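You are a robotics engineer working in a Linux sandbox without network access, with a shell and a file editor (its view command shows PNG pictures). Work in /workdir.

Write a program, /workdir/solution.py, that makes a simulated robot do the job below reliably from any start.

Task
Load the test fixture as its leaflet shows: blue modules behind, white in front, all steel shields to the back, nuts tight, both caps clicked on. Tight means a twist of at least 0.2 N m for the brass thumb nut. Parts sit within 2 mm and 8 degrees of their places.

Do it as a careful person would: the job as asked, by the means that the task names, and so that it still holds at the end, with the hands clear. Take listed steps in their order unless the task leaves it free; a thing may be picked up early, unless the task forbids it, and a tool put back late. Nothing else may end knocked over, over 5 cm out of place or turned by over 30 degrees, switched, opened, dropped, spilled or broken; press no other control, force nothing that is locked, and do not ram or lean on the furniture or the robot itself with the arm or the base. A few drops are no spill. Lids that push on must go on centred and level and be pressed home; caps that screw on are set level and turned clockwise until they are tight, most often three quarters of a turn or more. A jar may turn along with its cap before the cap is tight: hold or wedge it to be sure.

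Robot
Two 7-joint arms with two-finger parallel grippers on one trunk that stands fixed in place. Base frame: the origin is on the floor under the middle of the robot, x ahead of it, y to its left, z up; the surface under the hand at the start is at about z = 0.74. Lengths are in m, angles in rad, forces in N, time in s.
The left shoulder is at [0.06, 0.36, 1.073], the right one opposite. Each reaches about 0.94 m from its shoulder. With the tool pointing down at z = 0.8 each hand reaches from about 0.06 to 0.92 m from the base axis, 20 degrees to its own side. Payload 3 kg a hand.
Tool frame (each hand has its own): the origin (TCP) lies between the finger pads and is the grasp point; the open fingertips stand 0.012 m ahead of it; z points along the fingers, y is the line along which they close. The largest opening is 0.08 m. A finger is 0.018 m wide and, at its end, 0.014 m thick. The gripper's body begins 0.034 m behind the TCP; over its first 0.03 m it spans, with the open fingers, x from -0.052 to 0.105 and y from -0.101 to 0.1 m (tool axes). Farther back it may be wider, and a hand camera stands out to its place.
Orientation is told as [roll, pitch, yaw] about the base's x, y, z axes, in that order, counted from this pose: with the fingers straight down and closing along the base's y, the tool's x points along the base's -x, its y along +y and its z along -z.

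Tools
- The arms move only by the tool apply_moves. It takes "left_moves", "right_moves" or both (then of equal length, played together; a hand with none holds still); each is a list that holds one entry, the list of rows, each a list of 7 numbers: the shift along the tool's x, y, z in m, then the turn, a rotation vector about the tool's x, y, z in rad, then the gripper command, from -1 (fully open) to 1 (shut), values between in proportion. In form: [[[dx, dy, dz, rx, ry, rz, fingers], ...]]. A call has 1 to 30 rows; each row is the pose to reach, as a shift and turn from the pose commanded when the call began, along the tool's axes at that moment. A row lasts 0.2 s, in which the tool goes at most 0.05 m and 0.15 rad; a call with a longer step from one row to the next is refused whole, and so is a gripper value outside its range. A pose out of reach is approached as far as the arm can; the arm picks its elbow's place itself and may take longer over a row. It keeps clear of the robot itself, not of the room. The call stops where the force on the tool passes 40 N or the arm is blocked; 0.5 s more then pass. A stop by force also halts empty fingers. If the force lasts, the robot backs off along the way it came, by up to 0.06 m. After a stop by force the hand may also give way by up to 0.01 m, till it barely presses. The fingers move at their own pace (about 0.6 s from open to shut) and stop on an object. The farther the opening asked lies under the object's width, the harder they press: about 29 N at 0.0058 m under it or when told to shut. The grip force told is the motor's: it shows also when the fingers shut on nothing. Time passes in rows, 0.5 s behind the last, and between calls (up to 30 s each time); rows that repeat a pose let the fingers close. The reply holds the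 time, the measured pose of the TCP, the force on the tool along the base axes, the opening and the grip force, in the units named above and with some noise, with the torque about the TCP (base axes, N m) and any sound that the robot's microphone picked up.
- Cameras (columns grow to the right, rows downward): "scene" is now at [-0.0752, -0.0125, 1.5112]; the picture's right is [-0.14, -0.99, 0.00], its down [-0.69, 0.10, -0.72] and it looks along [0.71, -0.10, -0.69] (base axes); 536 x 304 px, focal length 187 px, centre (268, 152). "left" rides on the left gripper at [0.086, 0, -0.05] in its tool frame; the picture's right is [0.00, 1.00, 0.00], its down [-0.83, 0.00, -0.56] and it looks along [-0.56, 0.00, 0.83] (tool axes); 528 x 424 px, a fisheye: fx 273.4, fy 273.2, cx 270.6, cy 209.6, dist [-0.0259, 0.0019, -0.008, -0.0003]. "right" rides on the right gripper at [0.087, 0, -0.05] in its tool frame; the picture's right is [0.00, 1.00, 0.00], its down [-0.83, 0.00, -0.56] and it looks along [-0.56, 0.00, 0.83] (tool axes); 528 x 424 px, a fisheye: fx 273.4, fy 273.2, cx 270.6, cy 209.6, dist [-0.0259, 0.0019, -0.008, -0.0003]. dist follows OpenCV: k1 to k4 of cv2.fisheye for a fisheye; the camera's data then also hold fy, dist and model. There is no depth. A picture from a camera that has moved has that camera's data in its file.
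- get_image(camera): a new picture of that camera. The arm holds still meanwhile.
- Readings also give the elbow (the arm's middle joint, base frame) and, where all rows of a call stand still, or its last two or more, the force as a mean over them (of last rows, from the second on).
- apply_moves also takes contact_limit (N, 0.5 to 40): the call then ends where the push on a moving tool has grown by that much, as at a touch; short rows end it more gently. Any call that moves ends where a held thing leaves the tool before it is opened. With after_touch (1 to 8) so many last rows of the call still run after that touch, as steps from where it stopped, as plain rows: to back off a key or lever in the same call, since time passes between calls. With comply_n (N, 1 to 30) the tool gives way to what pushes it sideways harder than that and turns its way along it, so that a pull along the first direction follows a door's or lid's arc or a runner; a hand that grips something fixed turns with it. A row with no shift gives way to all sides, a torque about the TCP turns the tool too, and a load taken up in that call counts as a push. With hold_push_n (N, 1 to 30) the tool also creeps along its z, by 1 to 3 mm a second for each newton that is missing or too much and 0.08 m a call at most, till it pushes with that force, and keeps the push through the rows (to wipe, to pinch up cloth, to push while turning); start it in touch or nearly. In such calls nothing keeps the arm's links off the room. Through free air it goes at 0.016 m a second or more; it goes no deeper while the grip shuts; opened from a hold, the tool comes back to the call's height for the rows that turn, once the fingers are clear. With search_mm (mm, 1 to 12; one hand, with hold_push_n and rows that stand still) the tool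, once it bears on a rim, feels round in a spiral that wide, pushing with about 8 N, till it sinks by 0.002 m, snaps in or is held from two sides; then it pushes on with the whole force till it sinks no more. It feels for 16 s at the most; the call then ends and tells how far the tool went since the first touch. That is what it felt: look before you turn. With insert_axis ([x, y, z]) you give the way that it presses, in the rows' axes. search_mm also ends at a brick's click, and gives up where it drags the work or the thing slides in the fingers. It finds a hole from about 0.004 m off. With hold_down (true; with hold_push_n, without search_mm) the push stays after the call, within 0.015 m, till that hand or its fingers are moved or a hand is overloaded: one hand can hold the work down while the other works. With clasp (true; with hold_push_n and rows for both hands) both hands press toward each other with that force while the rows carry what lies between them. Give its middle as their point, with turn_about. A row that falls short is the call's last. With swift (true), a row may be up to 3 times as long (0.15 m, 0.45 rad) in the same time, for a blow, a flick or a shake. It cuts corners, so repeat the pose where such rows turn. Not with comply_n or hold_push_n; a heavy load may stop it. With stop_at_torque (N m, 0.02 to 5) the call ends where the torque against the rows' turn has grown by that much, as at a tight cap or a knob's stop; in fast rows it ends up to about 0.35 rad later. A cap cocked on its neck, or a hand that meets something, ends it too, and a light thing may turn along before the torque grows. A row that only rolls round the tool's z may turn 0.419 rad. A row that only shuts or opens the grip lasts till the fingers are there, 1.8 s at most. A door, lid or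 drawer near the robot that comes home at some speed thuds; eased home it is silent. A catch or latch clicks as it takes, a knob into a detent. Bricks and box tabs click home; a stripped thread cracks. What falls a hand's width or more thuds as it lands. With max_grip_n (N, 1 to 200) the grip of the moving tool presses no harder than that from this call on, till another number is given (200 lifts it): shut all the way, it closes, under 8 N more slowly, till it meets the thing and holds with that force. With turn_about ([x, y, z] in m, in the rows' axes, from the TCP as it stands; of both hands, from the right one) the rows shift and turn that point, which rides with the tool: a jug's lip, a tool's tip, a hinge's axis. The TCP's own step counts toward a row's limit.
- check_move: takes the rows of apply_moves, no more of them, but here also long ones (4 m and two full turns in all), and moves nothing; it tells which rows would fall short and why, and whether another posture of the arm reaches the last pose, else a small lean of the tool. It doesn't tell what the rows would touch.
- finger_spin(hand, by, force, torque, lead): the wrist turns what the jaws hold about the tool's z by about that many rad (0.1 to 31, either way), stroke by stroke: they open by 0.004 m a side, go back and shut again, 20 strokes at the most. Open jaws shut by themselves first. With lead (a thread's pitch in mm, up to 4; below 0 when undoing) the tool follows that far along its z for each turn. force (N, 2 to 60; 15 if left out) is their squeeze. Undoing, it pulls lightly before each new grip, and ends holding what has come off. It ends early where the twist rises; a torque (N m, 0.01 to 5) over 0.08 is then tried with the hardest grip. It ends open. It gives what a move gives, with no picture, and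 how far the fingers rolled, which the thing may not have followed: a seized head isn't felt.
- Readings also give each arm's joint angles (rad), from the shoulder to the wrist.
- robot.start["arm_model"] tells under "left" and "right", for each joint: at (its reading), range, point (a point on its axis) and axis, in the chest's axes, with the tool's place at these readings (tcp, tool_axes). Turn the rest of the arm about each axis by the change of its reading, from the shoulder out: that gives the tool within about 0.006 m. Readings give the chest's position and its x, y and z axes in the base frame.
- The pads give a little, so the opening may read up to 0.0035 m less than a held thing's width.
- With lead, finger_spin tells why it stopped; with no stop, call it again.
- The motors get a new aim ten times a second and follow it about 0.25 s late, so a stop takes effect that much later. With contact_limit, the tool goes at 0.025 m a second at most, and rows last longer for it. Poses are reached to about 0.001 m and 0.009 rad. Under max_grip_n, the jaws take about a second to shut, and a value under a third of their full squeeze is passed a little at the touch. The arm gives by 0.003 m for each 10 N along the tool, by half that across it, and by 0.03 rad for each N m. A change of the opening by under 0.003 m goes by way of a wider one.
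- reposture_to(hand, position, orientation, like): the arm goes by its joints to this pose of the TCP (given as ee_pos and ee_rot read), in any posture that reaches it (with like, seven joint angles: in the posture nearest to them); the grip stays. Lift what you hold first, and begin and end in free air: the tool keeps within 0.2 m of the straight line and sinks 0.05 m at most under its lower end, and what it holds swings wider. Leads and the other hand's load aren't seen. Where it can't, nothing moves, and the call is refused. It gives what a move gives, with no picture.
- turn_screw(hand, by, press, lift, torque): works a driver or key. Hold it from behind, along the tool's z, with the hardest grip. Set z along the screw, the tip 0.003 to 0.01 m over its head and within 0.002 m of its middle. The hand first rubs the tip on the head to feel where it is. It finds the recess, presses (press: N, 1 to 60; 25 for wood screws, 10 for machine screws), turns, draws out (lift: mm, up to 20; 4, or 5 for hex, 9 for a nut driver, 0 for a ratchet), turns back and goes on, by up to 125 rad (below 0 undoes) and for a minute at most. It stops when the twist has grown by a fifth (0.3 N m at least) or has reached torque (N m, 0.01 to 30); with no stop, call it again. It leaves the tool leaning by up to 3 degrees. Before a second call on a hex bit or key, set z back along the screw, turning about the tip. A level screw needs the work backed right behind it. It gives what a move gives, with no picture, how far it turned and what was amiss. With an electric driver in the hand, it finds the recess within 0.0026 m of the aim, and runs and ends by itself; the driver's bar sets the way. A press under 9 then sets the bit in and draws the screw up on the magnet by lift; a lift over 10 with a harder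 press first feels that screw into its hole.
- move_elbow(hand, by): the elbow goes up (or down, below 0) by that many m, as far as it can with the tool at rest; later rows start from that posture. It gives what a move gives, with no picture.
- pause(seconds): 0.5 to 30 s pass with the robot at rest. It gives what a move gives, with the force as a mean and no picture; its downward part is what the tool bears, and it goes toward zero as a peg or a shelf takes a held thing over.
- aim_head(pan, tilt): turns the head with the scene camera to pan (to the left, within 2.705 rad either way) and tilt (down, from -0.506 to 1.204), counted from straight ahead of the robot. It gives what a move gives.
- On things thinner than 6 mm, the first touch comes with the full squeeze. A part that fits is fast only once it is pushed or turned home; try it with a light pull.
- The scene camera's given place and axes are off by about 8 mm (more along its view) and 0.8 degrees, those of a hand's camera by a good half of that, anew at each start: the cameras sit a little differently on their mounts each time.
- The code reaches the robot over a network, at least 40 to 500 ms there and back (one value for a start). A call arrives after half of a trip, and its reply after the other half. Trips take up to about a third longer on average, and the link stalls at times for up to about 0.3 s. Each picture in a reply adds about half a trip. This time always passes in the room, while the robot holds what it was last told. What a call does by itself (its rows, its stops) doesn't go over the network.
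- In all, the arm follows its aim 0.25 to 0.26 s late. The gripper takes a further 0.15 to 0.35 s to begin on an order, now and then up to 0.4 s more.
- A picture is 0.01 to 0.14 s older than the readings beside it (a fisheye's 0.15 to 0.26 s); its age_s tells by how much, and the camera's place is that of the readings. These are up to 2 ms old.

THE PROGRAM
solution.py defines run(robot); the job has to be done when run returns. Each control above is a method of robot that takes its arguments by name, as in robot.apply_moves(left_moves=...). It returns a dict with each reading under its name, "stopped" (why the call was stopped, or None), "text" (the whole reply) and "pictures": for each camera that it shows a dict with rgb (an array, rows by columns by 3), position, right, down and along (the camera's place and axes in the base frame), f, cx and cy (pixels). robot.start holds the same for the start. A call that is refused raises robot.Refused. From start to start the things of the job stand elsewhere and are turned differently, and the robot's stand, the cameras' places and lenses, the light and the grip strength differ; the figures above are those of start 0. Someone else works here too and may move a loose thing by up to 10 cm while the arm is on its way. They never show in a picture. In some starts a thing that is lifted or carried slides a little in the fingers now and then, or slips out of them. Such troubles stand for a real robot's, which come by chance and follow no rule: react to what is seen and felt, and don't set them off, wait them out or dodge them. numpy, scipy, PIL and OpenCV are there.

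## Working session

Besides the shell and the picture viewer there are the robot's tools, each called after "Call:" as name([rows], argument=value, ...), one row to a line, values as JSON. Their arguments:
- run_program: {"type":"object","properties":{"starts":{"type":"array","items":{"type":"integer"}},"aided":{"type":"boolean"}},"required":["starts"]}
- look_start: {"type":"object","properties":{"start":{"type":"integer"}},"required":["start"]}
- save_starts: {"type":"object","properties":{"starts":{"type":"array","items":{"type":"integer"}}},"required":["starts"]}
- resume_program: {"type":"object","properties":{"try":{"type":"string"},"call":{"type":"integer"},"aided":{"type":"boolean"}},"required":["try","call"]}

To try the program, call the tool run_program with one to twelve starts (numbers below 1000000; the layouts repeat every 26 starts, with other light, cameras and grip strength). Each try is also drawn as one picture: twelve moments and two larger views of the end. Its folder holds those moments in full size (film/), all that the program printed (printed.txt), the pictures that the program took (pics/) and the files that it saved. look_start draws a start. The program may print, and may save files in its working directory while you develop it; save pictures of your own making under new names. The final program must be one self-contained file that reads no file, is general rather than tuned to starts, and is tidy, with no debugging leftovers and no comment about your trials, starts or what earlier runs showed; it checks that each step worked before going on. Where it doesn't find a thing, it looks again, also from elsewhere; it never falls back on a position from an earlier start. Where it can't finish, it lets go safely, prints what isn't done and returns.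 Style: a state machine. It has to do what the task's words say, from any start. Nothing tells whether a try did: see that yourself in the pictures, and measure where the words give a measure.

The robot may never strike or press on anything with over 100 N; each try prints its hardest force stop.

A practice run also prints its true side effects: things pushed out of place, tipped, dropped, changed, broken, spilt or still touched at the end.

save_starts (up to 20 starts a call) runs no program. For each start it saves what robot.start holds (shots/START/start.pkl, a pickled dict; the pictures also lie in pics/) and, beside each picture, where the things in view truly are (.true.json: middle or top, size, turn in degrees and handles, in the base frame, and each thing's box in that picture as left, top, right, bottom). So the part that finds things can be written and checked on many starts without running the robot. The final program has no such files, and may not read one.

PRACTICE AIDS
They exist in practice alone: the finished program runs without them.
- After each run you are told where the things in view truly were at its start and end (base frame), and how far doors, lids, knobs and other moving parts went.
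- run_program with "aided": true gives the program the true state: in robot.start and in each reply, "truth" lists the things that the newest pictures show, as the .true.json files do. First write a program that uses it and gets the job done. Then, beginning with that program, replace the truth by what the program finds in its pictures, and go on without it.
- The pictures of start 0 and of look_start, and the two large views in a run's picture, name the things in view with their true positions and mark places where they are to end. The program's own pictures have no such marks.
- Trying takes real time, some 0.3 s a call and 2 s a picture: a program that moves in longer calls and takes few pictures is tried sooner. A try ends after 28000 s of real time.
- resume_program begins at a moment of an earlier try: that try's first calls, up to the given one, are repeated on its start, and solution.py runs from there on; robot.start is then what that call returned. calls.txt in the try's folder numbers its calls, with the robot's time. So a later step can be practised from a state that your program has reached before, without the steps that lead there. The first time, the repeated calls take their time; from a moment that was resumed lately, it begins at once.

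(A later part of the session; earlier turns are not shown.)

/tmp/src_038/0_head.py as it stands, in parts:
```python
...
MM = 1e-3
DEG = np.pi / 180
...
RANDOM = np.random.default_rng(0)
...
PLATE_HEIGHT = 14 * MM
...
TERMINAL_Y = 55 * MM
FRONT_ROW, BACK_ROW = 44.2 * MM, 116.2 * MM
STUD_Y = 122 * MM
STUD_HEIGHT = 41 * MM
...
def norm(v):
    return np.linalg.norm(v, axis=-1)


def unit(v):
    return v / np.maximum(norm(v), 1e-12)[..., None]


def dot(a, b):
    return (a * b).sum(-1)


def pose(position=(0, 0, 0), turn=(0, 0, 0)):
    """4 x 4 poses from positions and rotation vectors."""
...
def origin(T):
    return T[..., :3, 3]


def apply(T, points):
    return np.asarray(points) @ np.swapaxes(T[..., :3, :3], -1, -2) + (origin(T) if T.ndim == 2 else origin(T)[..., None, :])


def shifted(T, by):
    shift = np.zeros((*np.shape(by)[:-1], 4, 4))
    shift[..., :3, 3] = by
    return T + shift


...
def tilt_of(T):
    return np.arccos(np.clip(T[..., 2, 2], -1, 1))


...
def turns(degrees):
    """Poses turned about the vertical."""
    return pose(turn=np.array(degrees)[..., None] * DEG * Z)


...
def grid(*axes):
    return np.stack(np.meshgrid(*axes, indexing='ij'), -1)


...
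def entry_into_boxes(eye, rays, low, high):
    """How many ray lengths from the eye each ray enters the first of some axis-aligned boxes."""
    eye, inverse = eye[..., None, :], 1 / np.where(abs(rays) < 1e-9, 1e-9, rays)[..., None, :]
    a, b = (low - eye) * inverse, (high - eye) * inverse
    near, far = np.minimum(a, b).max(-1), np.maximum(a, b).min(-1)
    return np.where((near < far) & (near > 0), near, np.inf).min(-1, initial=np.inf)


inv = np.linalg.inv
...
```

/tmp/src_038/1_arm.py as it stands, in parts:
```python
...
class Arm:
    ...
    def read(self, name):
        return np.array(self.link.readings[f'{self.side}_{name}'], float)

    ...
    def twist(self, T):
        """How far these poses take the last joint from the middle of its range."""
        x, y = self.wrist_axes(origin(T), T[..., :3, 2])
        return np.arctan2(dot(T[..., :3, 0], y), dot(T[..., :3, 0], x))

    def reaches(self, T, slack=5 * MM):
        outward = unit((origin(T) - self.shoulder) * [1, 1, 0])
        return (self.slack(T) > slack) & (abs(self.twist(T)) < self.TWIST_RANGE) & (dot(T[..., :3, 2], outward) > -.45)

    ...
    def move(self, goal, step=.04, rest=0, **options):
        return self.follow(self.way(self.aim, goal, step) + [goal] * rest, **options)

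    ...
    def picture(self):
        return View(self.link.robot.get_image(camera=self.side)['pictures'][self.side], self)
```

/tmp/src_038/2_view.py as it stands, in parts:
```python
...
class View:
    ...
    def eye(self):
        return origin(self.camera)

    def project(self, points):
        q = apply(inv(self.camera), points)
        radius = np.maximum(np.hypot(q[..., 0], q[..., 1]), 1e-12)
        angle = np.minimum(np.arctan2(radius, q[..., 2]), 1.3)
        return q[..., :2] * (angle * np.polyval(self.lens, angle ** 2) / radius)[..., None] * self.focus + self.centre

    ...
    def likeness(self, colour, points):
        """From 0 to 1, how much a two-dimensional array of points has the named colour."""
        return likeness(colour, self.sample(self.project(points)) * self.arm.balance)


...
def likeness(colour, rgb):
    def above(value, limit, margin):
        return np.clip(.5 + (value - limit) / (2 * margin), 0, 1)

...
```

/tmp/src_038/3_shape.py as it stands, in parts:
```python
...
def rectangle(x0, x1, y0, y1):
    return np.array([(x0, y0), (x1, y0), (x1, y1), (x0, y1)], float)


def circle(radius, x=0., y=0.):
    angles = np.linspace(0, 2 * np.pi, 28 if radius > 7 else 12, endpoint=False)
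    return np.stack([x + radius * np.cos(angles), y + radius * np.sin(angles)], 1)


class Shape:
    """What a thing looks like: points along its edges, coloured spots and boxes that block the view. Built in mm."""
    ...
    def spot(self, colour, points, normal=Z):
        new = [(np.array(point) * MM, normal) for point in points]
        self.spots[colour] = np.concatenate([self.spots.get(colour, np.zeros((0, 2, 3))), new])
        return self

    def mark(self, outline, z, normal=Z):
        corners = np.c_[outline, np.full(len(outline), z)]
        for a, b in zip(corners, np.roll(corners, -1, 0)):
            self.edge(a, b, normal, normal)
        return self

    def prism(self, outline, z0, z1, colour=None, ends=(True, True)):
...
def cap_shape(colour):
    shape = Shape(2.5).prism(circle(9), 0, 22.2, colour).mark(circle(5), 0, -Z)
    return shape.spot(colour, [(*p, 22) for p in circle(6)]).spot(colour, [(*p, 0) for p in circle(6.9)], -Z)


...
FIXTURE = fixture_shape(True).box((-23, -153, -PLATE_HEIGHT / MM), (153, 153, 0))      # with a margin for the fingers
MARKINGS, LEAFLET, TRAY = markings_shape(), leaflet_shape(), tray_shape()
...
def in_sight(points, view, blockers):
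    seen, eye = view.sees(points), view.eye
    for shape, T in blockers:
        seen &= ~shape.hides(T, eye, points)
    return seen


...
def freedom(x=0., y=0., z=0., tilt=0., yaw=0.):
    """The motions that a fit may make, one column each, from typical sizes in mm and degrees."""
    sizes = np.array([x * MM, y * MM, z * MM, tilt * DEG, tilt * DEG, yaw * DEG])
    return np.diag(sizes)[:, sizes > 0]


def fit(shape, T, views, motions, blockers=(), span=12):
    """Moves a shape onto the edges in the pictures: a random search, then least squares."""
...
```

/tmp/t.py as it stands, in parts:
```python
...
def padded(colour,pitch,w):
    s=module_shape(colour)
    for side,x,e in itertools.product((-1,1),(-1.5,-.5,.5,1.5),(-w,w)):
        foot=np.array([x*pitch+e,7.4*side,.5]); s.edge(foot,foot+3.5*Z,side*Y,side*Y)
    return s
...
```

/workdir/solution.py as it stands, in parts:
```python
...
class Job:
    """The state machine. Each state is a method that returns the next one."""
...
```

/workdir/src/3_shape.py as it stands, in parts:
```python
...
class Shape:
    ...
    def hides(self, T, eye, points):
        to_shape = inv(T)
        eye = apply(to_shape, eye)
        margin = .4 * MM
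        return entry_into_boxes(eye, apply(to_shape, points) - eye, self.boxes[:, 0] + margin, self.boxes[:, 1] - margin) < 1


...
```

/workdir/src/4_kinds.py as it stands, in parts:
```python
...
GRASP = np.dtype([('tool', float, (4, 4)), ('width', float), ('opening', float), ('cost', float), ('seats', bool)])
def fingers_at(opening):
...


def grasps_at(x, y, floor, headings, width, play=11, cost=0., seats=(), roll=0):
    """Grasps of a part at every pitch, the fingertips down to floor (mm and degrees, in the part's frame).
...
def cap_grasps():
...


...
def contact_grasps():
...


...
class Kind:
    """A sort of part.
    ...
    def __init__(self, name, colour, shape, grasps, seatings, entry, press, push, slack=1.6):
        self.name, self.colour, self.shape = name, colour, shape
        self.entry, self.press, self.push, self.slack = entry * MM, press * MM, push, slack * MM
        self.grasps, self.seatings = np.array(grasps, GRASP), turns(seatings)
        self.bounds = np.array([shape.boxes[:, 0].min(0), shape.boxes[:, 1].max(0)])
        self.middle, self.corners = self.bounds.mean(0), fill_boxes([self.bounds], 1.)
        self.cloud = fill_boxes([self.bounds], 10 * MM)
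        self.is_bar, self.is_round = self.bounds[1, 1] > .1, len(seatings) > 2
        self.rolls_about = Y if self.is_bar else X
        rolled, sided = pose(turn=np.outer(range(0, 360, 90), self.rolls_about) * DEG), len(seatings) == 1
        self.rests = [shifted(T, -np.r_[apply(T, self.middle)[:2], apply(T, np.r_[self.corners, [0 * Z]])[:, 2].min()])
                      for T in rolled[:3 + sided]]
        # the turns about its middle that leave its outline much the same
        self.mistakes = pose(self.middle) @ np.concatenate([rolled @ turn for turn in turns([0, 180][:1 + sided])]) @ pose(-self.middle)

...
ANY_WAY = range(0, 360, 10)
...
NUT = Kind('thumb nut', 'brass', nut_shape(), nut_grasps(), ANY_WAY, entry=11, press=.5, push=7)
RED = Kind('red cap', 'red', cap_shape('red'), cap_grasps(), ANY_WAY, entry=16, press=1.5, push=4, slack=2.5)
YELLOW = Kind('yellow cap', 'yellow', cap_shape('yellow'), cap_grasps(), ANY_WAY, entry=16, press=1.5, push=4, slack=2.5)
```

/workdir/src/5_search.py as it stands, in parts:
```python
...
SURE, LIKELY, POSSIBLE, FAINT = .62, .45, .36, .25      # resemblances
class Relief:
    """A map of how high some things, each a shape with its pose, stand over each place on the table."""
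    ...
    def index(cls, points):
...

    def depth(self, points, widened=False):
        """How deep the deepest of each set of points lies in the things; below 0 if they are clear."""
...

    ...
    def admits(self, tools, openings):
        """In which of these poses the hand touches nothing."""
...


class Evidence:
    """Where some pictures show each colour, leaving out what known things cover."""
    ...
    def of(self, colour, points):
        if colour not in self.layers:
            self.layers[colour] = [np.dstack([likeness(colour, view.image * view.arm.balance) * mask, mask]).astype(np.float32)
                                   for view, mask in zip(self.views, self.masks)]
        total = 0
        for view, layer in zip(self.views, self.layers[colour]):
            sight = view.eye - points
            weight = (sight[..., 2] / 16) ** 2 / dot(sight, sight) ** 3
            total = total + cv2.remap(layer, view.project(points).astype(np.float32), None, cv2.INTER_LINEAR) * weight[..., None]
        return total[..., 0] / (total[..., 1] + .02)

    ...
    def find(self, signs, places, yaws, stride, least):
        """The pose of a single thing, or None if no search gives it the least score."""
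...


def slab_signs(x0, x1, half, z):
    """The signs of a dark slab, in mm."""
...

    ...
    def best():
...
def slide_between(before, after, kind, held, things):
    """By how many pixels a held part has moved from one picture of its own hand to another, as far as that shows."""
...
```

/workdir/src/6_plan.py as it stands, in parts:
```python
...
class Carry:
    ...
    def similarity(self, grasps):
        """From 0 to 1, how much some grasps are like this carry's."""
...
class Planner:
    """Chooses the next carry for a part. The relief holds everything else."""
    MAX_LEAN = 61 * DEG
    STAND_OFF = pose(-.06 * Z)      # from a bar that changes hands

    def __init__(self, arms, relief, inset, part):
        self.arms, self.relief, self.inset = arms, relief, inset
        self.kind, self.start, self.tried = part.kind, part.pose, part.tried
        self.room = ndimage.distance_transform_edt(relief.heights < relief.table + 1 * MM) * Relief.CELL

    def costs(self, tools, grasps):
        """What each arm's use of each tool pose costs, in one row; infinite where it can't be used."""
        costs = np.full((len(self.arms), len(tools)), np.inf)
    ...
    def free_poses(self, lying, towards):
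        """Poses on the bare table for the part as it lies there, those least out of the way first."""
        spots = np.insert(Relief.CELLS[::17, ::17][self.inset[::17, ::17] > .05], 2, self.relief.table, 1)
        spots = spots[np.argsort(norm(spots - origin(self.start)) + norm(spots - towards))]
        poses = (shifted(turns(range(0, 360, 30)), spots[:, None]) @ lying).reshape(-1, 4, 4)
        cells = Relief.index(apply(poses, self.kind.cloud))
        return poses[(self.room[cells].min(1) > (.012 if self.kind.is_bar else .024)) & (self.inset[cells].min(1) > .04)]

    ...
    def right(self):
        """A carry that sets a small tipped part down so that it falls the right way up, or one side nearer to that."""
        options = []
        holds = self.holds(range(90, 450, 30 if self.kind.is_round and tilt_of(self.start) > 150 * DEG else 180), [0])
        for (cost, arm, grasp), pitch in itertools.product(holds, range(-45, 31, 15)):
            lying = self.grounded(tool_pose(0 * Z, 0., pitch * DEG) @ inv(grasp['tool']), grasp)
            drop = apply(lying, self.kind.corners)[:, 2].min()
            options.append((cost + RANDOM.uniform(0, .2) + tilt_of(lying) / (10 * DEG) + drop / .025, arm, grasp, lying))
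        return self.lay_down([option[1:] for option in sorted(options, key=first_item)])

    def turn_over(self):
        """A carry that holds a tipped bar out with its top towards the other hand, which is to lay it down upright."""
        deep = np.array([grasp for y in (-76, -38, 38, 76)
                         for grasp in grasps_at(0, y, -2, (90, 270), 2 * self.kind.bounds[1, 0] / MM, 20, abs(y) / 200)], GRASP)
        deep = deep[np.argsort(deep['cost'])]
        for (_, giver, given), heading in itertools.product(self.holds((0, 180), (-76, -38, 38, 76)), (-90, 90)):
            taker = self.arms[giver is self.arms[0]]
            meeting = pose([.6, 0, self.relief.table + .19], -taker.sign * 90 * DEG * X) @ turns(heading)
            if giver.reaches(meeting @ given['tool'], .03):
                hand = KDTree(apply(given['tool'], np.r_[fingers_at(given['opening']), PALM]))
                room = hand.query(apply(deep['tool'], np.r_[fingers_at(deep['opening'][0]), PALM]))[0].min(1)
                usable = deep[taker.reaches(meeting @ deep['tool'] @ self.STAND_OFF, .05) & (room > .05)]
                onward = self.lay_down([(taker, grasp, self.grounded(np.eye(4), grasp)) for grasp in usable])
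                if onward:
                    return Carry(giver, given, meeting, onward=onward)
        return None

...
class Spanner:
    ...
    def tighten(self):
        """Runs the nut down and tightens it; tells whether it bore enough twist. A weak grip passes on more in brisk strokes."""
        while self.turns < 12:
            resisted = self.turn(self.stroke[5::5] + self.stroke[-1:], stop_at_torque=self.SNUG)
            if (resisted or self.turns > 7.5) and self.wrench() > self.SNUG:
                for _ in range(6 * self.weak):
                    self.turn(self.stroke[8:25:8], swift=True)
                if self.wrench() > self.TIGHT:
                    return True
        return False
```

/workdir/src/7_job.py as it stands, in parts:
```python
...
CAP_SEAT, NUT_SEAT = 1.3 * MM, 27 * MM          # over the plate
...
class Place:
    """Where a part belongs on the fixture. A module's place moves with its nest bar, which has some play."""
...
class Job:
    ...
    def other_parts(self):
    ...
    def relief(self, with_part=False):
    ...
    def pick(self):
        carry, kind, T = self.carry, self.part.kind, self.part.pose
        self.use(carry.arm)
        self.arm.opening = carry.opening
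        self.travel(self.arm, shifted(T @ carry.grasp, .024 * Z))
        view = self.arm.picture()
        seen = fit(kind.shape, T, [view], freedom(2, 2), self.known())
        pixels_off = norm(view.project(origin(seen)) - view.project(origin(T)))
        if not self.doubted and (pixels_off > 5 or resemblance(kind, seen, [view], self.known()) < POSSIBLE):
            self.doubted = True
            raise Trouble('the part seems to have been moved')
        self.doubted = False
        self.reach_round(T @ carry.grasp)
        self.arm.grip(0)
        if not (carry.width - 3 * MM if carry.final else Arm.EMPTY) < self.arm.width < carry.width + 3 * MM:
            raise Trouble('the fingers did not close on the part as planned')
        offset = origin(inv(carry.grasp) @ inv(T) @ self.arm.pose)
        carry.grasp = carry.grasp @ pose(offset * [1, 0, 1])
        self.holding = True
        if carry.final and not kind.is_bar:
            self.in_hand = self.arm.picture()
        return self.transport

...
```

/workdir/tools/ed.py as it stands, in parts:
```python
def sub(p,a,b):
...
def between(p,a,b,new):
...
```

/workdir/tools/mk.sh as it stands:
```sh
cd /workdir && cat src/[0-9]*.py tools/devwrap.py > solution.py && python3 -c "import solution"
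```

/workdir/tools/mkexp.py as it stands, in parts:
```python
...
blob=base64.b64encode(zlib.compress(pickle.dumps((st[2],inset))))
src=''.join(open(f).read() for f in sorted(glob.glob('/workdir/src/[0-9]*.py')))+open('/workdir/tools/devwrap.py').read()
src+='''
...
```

```bash
cd /workdir; for f in src/*.py; do awk -v f=$f 'length>120 {print substr(f,5,1) ":" NR ": (" length ") " $0}' $f; done; python3 -m pyflakes --version; python3 -m pycodestyle --version; python3 -m black --version; cat tools/ed.py
```

```text
0:71: (125)     return np.asarray(points) @ np.swapaxes(T[..., :3, :3], -1, -2) + (origin(T) if T.ndim == 2 else origin(T)[..., None, :])
2:88: (132)         return np.maximum(above(-cold, .33, .1) * above(-abs(warm - .22), -.3, .06), above(light, 215, 15) * above(r - b, .15, .05))
3:51: (128)                 self.spot(colour, [a + (b - a) * (i + .5) / count + rise * t for i in range(count) for t in (.25, .75)], normal)
3:65: (125)         return entry_into_boxes(eye, apply(to_shape, points) - eye, self.boxes[:, 0] + margin, self.boxes[:, 1] - margin) < 1
3:70: (129)     posts = [(0, TERMINAL_Y, 4 * MM, 13 * MM), (FRONT_ROW, STUD_Y, 3 * MM, STUD_HEIGHT), (BACK_ROW, STUD_Y, 3 * MM, STUD_HEIGHT)]
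3:101: (122)     shape = Shape(6).prism(rectangle(-56, 56, -114, 114), 0, 4, ends=(True, False)).mark(rectangle(-56, 56, -114, 114), 6)
3:130: (125)         shape.prism(rectangle(-17, 17, y - 12, y + 12), 0, 16.6).mark(circle(3.5, 0, y), 16.6).mark(circle(3.5, 0, y), 0, -Z)
3:133: (123)             shape.prism(rectangle(side * 15.3 - 1.5, side * 15.3 + 1.5, y - 10.9, y + 10.9), 7.1, 11.3, ends=(False, True))
3:246: (126)         weights = np.clip(dot(unit(view.eye - points), normals) - .15, 0, 1) * in_sight(points, view, [(shape, T), *blockers])
4:103: (136)         self.mistakes = pose(self.middle) @ np.concatenate([rolled @ turn for turn in turns([0, 180][:1 + sided])]) @ pose(-self.middle)
4:120: (122)             core = grid([-1, 1], np.linspace(-1, 1, 14), [0]) if self.is_bar else grid([-1, -.3, .3, 1], [-1, 1], [-1, 1])
4:144: (122) CONTACT = Kind('contact bar', 'brass', contact_shape(), contact_grasps(), (0, 180), entry=28, press=1.5, push=15, slack=4)
4:149: (121) YELLOW = Kind('yellow cap', 'yellow', cap_shape('yellow'), cap_grasps(), ANY_WAY, entry=16, press=1.5, push=4, slack=2.5)
5:38: (125)         return (self.depth(apply(tools, fingers_at(openings))) < -.4 * MM) & (self.depth(apply(tools, PALM), True) < -2 * MM)
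5:49: (127)             self.layers[colour] = [np.dstack([likeness(colour, view.image * view.arm.balance) * mask, mask]).astype(np.float32)
5:55: (129)             total = total + cv2.remap(layer, view.project(points).astype(np.float32), None, cv2.INTER_LINEAR) * weight[..., None]
5:72: (123)         shown = np.concatenate([self.of(colour, some[None] + points.mean(0) * Z)[0] for some in np.array_split(places, 4)])
5:81: (124)             steps = RANDOM.normal(size=(len(poses), 30, motions.shape[1])) * np.linspace(0, spread, 30)[:, None] @ motions.T
5:115: (124)     signs = [('pale', foot, 1.), ('pale', foot * [-3, 1, 0], -1.), ('table', rims, -.5), ('table', rims * [1, 1.19, 1], .5)]
5:118: (125)     tray = Evidence(views, [(FIXTURE, fixture)] + found).find(slab_signs(-56, 56, 114, 4), places, range(0, 180, 15), 12, .6)
5:174: (126)     oddness = np.clip(30 * (amiss - 2.5 * MM), 0, .2) + .07 * (abs(T[2, :3]).max() < 1 - 1e-9) + .06 * (tilt_of(T) > 60 * DEG)
5:179: (124)     """The best sightings of a kind of part at the places, each a plausibility and a pose. fallen: also tilted or tipped."""
5:187: (132)         coarse = freedom(3, 14 if kind.is_bar else 3, loose * (10 if kind.is_bar else 3), 3 * loose * kind.is_bar, angle * turnable)
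5:217: (128)         T = fit(kind.shape, best[1], views, np.kron(np.eye(2), best[1][:3, :3]) @ motions * reach, blockers, span=8 + 8 * reach)
5:262: (131)         slope = np.dstack([ndimage.gaussian_filter(np.log(view.image + 20), (1, 1, 0), order) for order in ((0, 1, 0), (1, 0, 0))])
5:266: (126)     return norm(min(shifts, key=lambda shift: ((padded[rows + shift[0] + 20, columns + shift[1] + 20] - pattern) ** 2).sum()))
6:43: (122)         """The costs of taking the part where it lies: more for grasps like those that failed, less at a bar's low end."""
6:44: (127)         extra = 60 * grasps['tool'][:, 1, 3] * self.start[2, 1] + sum(carry.similarity(grasps['tool']) for carry in self.tried)
6:53: (121)         return poses[(self.room[cells].min(1) > (.012 if self.kind.is_bar else .024)) & (self.inset[cells].min(1) > .04)]
6:100: (123)         """The first carry to a free spot that can be made, given options of an arm, a grasp and how the part is to lie."""
6:116: (123)         holds = self.holds((0, 180), range(-76, 77, 19)) if self.kind.is_bar else self.holds(range(0, 360, 15), (-7, 0, 7))
6:126: (121)             options.append((cost + RANDOM.uniform(0, .2) + tilt_of(lying) / (10 * DEG) + drop / .025, arm, grasp, lying))
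6:132: (128)                          for grasp in grasps_at(0, y, -2, (90, 270), 2 * self.kind.bounds[1, 0] / MM, 20, abs(y) / 200)], GRASP)
6:155: (131)         if self.relief.depth(track).max() > max(self.relief.depth(track[0]), 0) or self.inset[Relief.index(track[-1])].min() < .02:
6:169: (123)             for pitch, aside, heading in itertools.product((0, 15, -15, 30, -30, -45, -60), (0, -6, 6), range(0, 360, 30)):
6:207: (122)     for arm, heading, pitch, farther in itertools.product(arms, range(0, 360, 30), (-12, 0, 12, 24), (0, .025, .05, .09)):
6:211: (124)             cost = .5 * (arm is not arms[0]) + .2 * abs(arm.twist(T) - arm.twist(arm.aim)) + abs(pitch) / 40 + farther / .08
6:278: (129)         """Runs the nut down and tightens it; tells whether it bore enough twist. A weak grip passes on more in brisk strokes."""
7:33: (134)             + [Place(f'{row} {side}', NUT, (x, y, NUT_SEAT)) for row, x in rows for side, y in (('right', -STUD_Y), ('left', STUD_Y))]
7:77: (123)         return [(MARKINGS, self.fixture)] + [thing for thing in self.furniture if thing[0] is LEAFLET] + self.other_parts()
7:91: (133)         return Relief(origin(self.fixture)[2] - PLATE_HEIGHT, [(FIXTURE, self.fixture)] + self.furniture + self.other_parts() + part)
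7:237: (123)         self.part = min(parts, key=lambda part: norm(origin(part.pose) - origin(self.fixture)) - 10 * origin(part.pose)[2])
7:327: (122)         hindered = taker.move(T @ onward.grasp @ back) or taker.move(T @ onward.grasp, step=.005, rest=1, contact_limit=5)
7:348: (121)         slid = slide_between(self.in_hand, self.arm.picture(), self.part.kind, inv(self.carry.grasp), self.other_parts())
7:367: (140)         if match < POSSIBLE or not (self.arm.reaches(tool, 2 * MM) and self.relief().admits(shifted(tool, 2 * MM * Z), self.carry.opening)):
def sub(p,a,b):
    p=[f for f in __import__('glob').glob('/workdir/src/%s*'%p)][0] if len(p)<3 else p
    s=open(p).read(); assert s.count(a)==1,(p,a,s.count(a)); open(p,'w').write(s.replace(a,b))
def between(p,a,b,new):
    p=[f for f in __import__('glob').glob('/workdir/src/%s*'%p)][0] if len(p)<3 else p
    s=open(p).read(); i=s.index(a); j=s.index(b,i) if b else len(s); open(p,'w').write(s[:i]+new+s[j:])
python3.13: No module named pyflakes
python3.13: No module named pycodestyle
python3.13: No module named black
```

```bash
cd /workdir; rm -rf /tmp/src_pre; cp -r src /tmp/src_pre; cat > /tmp/e.py <<'EOF'
exec(open('/workdir/tools/ed.py').read())
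sub('0',"""    return np.asarray(points) @ np.swapaxes(T[..., :3, :3], -1, -2) + (origin(T) if T.ndim == 2 else origin(T)[..., None, :])""",
"""    shift = origin(T) if T.ndim == 2 else origin(T)[..., None, :]
    return np.asarray(points) @ np.swapaxes(T[..., :3, :3], -1, -2) + shift""")
sub('2',"""        return np.maximum(above(-cold, .33, .1) * above(-abs(warm - .22), -.3, .06), above(light, 215, 15) * above(r - b, .15, .05))""",
"""        glint = above(light, 215, 15) * above(r - b, .15, .05)
        return np.maximum(above(-cold, .33, .1) * above(-abs(warm - .22), -.3, .06), glint)""")
sub('3',"""                self.spot(colour, [a + (b - a) * (i + .5) / count + rise * t for i in range(count) for t in (.25, .75)], normal)""",
"""                points = [a + (b - a) * (i + .5) / count + rise * t for i in range(count) for t in (.25, .75)]
                self.spot(colour, points, normal)""")
sub('3',"""        eye = apply(to_shape, eye)
        margin = .4 * MM
        return entry_into_boxes(eye, apply(to_shape, points) - eye, self.boxes[:, 0] + margin, self.boxes[:, 1] - margin) < 1""",
"""        eye = apply(to_shape, eye)
        low, high = self.boxes[:, 0] + .4 * MM, self.boxes[:, 1] - .4 * MM
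        return entry_into_boxes(eye, apply(to_shape, points) - eye, low, high) < 1""")
sub('3',"""    posts = [(0, TERMINAL_Y, 4 * MM, 13 * MM), (FRONT_ROW, STUD_Y, 3 * MM, STUD_HEIGHT), (BACK_ROW, STUD_Y, 3 * MM, STUD_HEIGHT)]""",
"""    posts = [(0, TERMINAL_Y, 4 * MM, 13 * MM)] + [(x, STUD_Y, 3 * MM, STUD_HEIGHT) for x in (FRONT_ROW, BACK_ROW)]""")
sub('3',"""    shape = Shape(6).prism(rectangle(-56, 56, -114, 114), 0, 4, ends=(True, False)).mark(rectangle(-56, 56, -114, 114), 6)""",
"""    outline = rectangle(-56, 56, -114, 114)
    shape = Shape(6).prism(outline, 0, 4, ends=(True, False)).mark(outline, 6)""")
sub('3',"""        shape.prism(rectangle(-17, 17, y - 12, y + 12), 0, 16.6).mark(circle(3.5, 0, y), 16.6).mark(circle(3.5, 0, y), 0, -Z)""",
"""        shape.prism(rectangle(-17, 17, y - 12, y + 12), 0, 16.6)
        shape.mark(circle(3.5, 0, y), 16.6).mark(circle(3.5, 0, y), 0, -Z)""")
sub('3',"""            shape.prism(rectangle(side * 15.3 - 1.5, side * 15.3 + 1.5, y - 10.9, y + 10.9), 7.1, 11.3, ends=(False, True))""",
"""            wall = rectangle(side * 15.3 - 1.5, side * 15.3 + 1.5, y - 10.9, y + 10.9)
            shape.prism(wall, 7.1, 11.3, ends=(False, True))""")
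sub('3',"""        weights = np.clip(dot(unit(view.eye - points), normals) - .15, 0, 1) * in_sight(points, view, [(shape, T), *blockers])""",
"""        facing = np.clip(dot(unit(view.eye - points), normals) - .15, 0, 1)
        weights = facing * in_sight(points, view, [(shape, T), *blockers])""")
sub('4',"""        # the turns about its middle that leave its outline much the same
        self.mistakes = pose(self.middle) @ np.concatenate([rolled @ turn for turn in turns([0, 180][:1 + sided])]) @ pose(-self.middle)""",
"""        alike = np.concatenate([rolled @ turn for turn in turns([0, 180][:1 + sided])])
        self.mistakes = pose(self.middle) @ alike @ pose(-self.middle)      # turns that leave its outline much the same""")
sub('4',"""        else:
            core = grid([-1, 1], np.linspace(-1, 1, 14), [0]) if self.is_bar else grid([-1, -.3, .3, 1], [-1, 1], [-1, 1])""",
"""        elif self.is_bar:
            core = grid([-1, 1], np.linspace(-1, 1, 14), [0])
        else:
            core = grid([-1, -.3, .3, 1], [-1, 1], [-1, 1])""")
sub('4',"""contact_grasps(), (0, 180), entry=28, press=1.5, push=15, slack=4)""","""contact_grasps(), (0, 180),
               entry=28, press=1.5, push=15, slack=4)""")
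between('4',"RED = Kind(",None,"""RED, YELLOW = (Kind(f'{colour} cap', colour, cap_shape(colour), cap_grasps(), ANY_WAY,
                    entry=16, press=1.5, push=4, slack=2.5) for colour in ('red', 'yellow'))
""")
sub('5',"""        return (self.depth(apply(tools, fingers_at(openings))) < -.4 * MM) & (self.depth(apply(tools, PALM), True) < -2 * MM)""",
"""        fingers, palm = apply(tools, fingers_at(openings)), apply(tools, PALM)
        return (self.depth(fingers) < -.4 * MM) & (self.depth(palm, True) < -2 * MM)""")
sub('5',"""            self.layers[colour] = [np.dstack([likeness(colour, view.image * view.arm.balance) * mask, mask]).astype(np.float32)
                                   for view, mask in zip(self.views, self.masks)]""",
"""            maps = [likeness(colour, view.image * view.arm.balance) for view in self.views]
            self.layers[colour] = [np.dstack([shown * mask, mask]).astype(np.float32)
                                   for shown, mask in zip(maps, self.masks)]""")
sub('5',"""            sight = view.eye - points
            weight = (sight[..., 2] / 16) ** 2 / dot(sight, sight) ** 3
            total = total + cv2.remap(layer, view.project(points).astype(np.float32), None, cv2.INTER_LINEAR) * weight[..., None]""",
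"""            sight, pixels = view.eye - points, view.project(points).astype(np.float32)
            weight = (sight[..., 2] / 16) ** 2 / dot(sight, sight) ** 3
            total = total + cv2.remap(layer, pixels, None, cv2.INTER_LINEAR) * weight[..., None]""")
sub('5',"""        shown = np.concatenate([self.of(colour, some[None] + points.mean(0) * Z)[0] for some in np.array_split(places, 4)])""",
"""        batches = np.array_split(places + points.mean(0) * Z, 4)
        shown = np.concatenate([self.of(colour, batch[None])[0] for batch in batches])""")
sub('5',"""            steps = RANDOM.normal(size=(len(poses), 30, motions.shape[1])) * np.linspace(0, spread, 30)[:, None] @ motions.T""",
"""            sizes = np.linspace(0, spread, 30)[:, None]
            steps = sizes * RANDOM.normal(size=(len(poses), 30, motions.shape[1])) @ motions.T""")
sub('5',"""    signs = [('pale', foot, 1.), ('pale', foot * [-3, 1, 0], -1.), ('table', rims, -.5), ('table', rims * [1, 1.19, 1], .5)]""",
"""    signs = [('pale', foot, 1.), ('pale', foot * [-3, 1, 0], -1.),
             ('table', rims, -.5), ('table', rims * [1, 1.19, 1], .5)]""")
sub('5',"""    tray = Evidence(views, [(FIXTURE, fixture)] + found).find(slab_signs(-56, 56, 114, 4), places, range(0, 180, 15), 12, .6)""",
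"""    signs = slab_signs(-56, 56, 114, 4)
    tray = Evidence(views, [(FIXTURE, fixture)] + found).find(signs, places, range(0, 180, 15), 12, .6)""")
sub('5',"""    oddness = np.clip(30 * (amiss - 2.5 * MM), 0, .2) + .07 * (abs(T[2, :3]).max() < 1 - 1e-9) + .06 * (tilt_of(T) > 60 * DEG)""",
"""    tilted, tipped = abs(T[2, :3]).max() < 1 - 1e-9, tilt_of(T) > 60 * DEG
    oddness = np.clip(30 * (amiss - 2.5 * MM), 0, .2) + .07 * tilted + .06 * tipped""")
sub('5',"""The best sightings of a kind of part at the places, each a plausibility and a pose. fallen: also tilted or tipped.""",
"""The best sightings of such parts at the places, each a plausibility and a pose. fallen: also tilted or tipped.""")
sub('5',"""        coarse = freedom(3, 14 if kind.is_bar else 3, loose * (10 if kind.is_bar else 3), 3 * loose * kind.is_bar, angle * turnable)""",
"""        strides = (3, 14, 10 * loose, 3 * loose) if kind.is_bar else (3, 3, 3 * loose, 0)
        coarse = freedom(*strides, yaw=angle * turnable)""")
sub('5',"""        T = fit(kind.shape, best[1], views, np.kron(np.eye(2), best[1][:3, :3]) @ motions * reach, blockers, span=8 + 8 * reach)""",
"""        own_axes = np.kron(np.eye(2), best[1][:3, :3])
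        T = fit(kind.shape, best[1], views, own_axes @ motions * reach, blockers, span=8 + 8 * reach)""")
sub('5',"""        slope = np.dstack([ndimage.gaussian_filter(np.log(view.image + 20), (1, 1, 0), order) for order in ((0, 1, 0), (1, 0, 0))])""",
"""        light = np.log(view.image + 20)
        slope = np.dstack([ndimage.gaussian_filter(light, (1, 1, 0), order) for order in ((0, 1, 0), (1, 0, 0))])""")
sub('5',"""    return norm(min(shifts, key=lambda shift: ((padded[rows + shift[0] + 20, columns + shift[1] + 20] - pattern) ** 2).sum()))""",
"""    misfits = [((padded[rows + down + 20, columns + right + 20] - pattern) ** 2).sum() for down, right in shifts]
    return norm(shifts[np.argmin(misfits)])""")
sub('6','''        """The costs of taking the part where it lies: more for grasps like those that failed, less at a bar's low end."""
        extra = 60 * grasps['tool'][:, 1, 3] * self.start[2, 1] + sum(carry.similarity(grasps['tool']) for carry in self.tried)''',
'''        """The costs of taking the part as it lies: more for grasps like those that failed, less at a bar's low end."""
        uphill = grasps['tool'][:, 1, 3] * self.start[2, 1]
        extra = 60 * uphill + sum(carry.similarity(grasps['tool']) for carry in self.tried)''')
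sub('6',"""        cells = Relief.index(apply(poses, self.kind.cloud))
        return poses[(self.room[cells].min(1) > (.012 if self.kind.is_bar else .024)) & (self.inset[cells].min(1) > .04)]""",
"""        cells, gap = Relief.index(apply(poses, self.kind.cloud)), .012 if self.kind.is_bar else .024
        return poses[(self.room[cells].min(1) > gap) & (self.inset[cells].min(1) > .04)]""")
sub('6',"""The first carry to a free spot that can be made, given options of an arm, a grasp and how the part is to lie.""",
"""The first possible carry to a free spot, given options of an arm, a grasp and how the part is to lie.""")
sub('6',"""        holds = self.holds((0, 180), range(-76, 77, 19)) if self.kind.is_bar else self.holds(range(0, 360, 15), (-7, 0, 7))
""","""        headings, offsets = ((0, 180), range(-76, 77, 19)) if self.kind.is_bar else (range(0, 360, 15), (-7, 0, 7))
        holds = self.holds(headings, offsets)
""")
sub('6',"""            options.append((cost + RANDOM.uniform(0, .2) + tilt_of(lying) / (10 * DEG) + drop / .025, arm, grasp, lying))""",
"""            extra = RANDOM.uniform(0, .2) + tilt_of(lying) / (10 * DEG) + drop / .025
            options.append((cost + extra, arm, grasp, lying))""")
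sub('6',"""        deep = np.array([grasp for y in (-76, -38, 38, 76)
                         for grasp in grasps_at(0, y, -2, (90, 270), 2 * self.kind.bounds[1, 0] / MM, 20, abs(y) / 200)], GRASP)""",
"""        width = 2 * self.kind.bounds[1, 0] / MM
        deep = np.array([grasp for y in (-76, -38, 38, 76)
                         for grasp in grasps_at(0, y, -2, (90, 270), width, 20, abs(y) / 200)], GRASP)""")
sub('6',"""        if self.relief.depth(track).max() > max(self.relief.depth(track[0]), 0) or self.inset[Relief.index(track[-1])].min() < .02:""",
"""        depths = self.relief.depth(track)
        if depths.max() > max(depths[0], 0) or self.inset[Relief.index(track[-1])].min() < .02:""")
sub('6',"""            for pitch, aside, heading in itertools.product((0, 15, -15, 30, -30, -45, -60), (0, -6, 6), range(0, 360, 30)):""",
"""            for pitch, aside, heading in itertools.product(self.SHOVE_PITCHES, (0, -6, 6), range(0, 360, 30)):""")
sub('6',"""    MAX_LEAN = 61 * DEG
""","""    MAX_LEAN = 61 * DEG
    SHOVE_PITCHES = 0, 15, -15, 30, -30, -45, -60
""")
sub('6',"""    options = []
    for arm, heading, pitch, farther in itertools.product(arms, range(0, 360, 30), (-12, 0, 12, 24), (0, .025, .05, .09)):""",
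"""    options, around = [], range(0, 360, 30)
    for arm, heading, pitch, farther in itertools.product(arms, around, (-12, 0, 12, 24), (0, .025, .05, .09)):""")
sub('6',"""            cost = .5 * (arm is not arms[0]) + .2 * abs(arm.twist(T) - arm.twist(arm.aim)) + abs(pitch) / 40 + farther / .08
            cost += sum(max(0, T[:3, 1] @ view.tool[:3, 1] + .3) for view in earlier)""",
"""            cost = .5 * (arm is not arms[0]) + .2 * abs(arm.twist(T) - arm.twist(arm.aim)) + abs(pitch) / 40
            cost += farther / .08 + sum(max(0, T[:3, 1] @ view.tool[:3, 1] + .3) for view in earlier)""")
sub('6','''        """Runs the nut down and tightens it; tells whether it bore enough twist. A weak grip passes on more in brisk strokes."""''',
'''        """Runs the nut down and tightens it; tells whether it bore enough twist."""''')
sub('6',"""                for _ in range(6 * self.weak):
""","""                for _ in range(6 * self.weak):      # a weak grip passes on more twist in brisk strokes
""")
sub('7',"""            + [Place(f'{row} {side}', NUT, (x, y, NUT_SEAT)) for row, x in rows for side, y in (('right', -STUD_Y), ('left', STUD_Y))]""",
"""            + [Place(f'{row} {side}', NUT, (x, y, NUT_SEAT))
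               for row, x in rows for side, y in (('right', -STUD_Y), ('left', STUD_Y))]""")
sub('7',"""        return [(MARKINGS, self.fixture)] + [thing for thing in self.furniture if thing[0] is LEAFLET] + self.other_parts()""",
"""        leaflet = [(shape, T) for shape, T in self.furniture if shape is LEAFLET]
        return [(MARKINGS, self.fixture)] + leaflet + self.other_parts()""")
sub('7',"""        return Relief(origin(self.fixture)[2] - PLATE_HEIGHT, [(FIXTURE, self.fixture)] + self.furniture + self.other_parts() + part)""",
"""        things = [(FIXTURE, self.fixture)] + self.furniture + self.other_parts() + part
        return Relief(origin(self.fixture)[2] - PLATE_HEIGHT, things)""")
sub('7',"""        self.part = min(parts, key=lambda part: norm(origin(part.pose) - origin(self.fixture)) - 10 * origin(part.pose)[2])""",
"""        offsets = origin(np.array([part.pose for part in parts])) - origin(self.fixture)
        self.part = parts[np.argmin(norm(offsets) - 10 * offsets[:, 2])]      # the topmost, else the nearest""")
sub('7',"""        hindered = taker.move(T @ onward.grasp @ back) or taker.move(T @ onward.grasp, step=.005, rest=1, contact_limit=5)""",
"""        tool = T @ onward.grasp
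        hindered = taker.move(tool @ back) or taker.move(tool, step=.005, rest=1, contact_limit=5)""")
sub('7',"""        slid = slide_between(self.in_hand, self.arm.picture(), self.part.kind, inv(self.carry.grasp), self.other_parts())""",
"""        view = self.arm.picture()
        slid = slide_between(self.in_hand, view, self.part.kind, inv(self.carry.grasp), self.other_parts())""")
sub('7',"""        if match < POSSIBLE or not (self.arm.reaches(tool, 2 * MM) and self.relief().admits(shifted(tool, 2 * MM * Z), self.carry.opening)):""",
"""        has_room = self.relief().admits(shifted(tool, 2 * MM * Z), self.carry.opening)
        if match < POSSIBLE or not has_room or not self.arm.reaches(tool, 2 * MM):""")
import glob
fs=sorted(glob.glob('/workdir/src/[0-9]*.py'))
for i,f in enumerate(fs):
    s=open(f).read().strip('\n')
    open(f,'w').write(('\n\n' if i else '')+s+'\n')
EOF
python3 /tmp/e.py; for f in src/*.py; do awk -v f=$f 'length>120 {print substr(f,5,1) ":" NR ": (" length ") " $0}' $f; done
cat src/[0-9]*.py > /tmp/final.py; python3 - <<'EOF'
import ast,re,collections
s=open('/tmp/final.py').read(); t=ast.parse(s)
names=collections.Counter(re.findall(r'[A-Za-z_]\w*',s))
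for n in ast.walk(t):
    if isinstance(n,(ast.FunctionDef,ast.ClassDef)) and names[n.name]<2: print('unused def',n.name)
    if isinstance(n,ast.Name) and isinstance(n.ctx,ast.Store) and names[n.id]<2: print('unused name',n.id)
    if isinstance(n,ast.Attribute) and isinstance(n.ctx,ast.Store) and names[n.attr]<2: print('unused attr',n.attr)
for f in ast.walk(t):
    if isinstance(f,ast.FunctionDef):
        st={n.id for n in ast.walk(f) if isinstance(n,ast.Name) and isinstance(n.ctx,ast.Store)}|{a.arg for a in f.args.args}
        ld={n.id for n in ast.walk(f) if isinstance(n,ast.Name) and isinstance(n.ctx,ast.Load)}
        u=st-ld-{'_','self'}
        if u: print(f.name,u)
print(len(s.splitlines()), len(re.findall(r'\n\n\n\n',s)))
EOF
```

```text
1881 0
```

```bash
cd /workdir; sh tools/mk.sh && timeout 500 python3 tools/mock.py 2>&1 | tail -5; tail -3 /tmp/mock/log.txt | cut -c1-200; grep -c Traceback /tmp/mock/log.txt
cat > tools/shoves.py <<'EOF'

_plan = Job.plan
def plan(j):
    r = _plan(j)
    if getattr(j.place, 'dropped', 0) and not getattr(j.place, 'shoved', 0):
        j.place.shoved = 1
        if RND.random() < .5:
            j.carry = None; print('FORCED SHOVE', j.place.name); return j.shove
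    return r
Job.plan = plan
EOF
sh tools/mk.sh && cat tools/drops.py tools/shoves.py >> solution.py && echo "NODROP = []" >> solution.py; python3 -c "import solution"; tail -3 solution.py
```

```text
right yellow cap done
Not done: left red cap, right yellow cap.
cpu 61 calls 826
0
    return r
Job.plan = plan
NODROP = []
```

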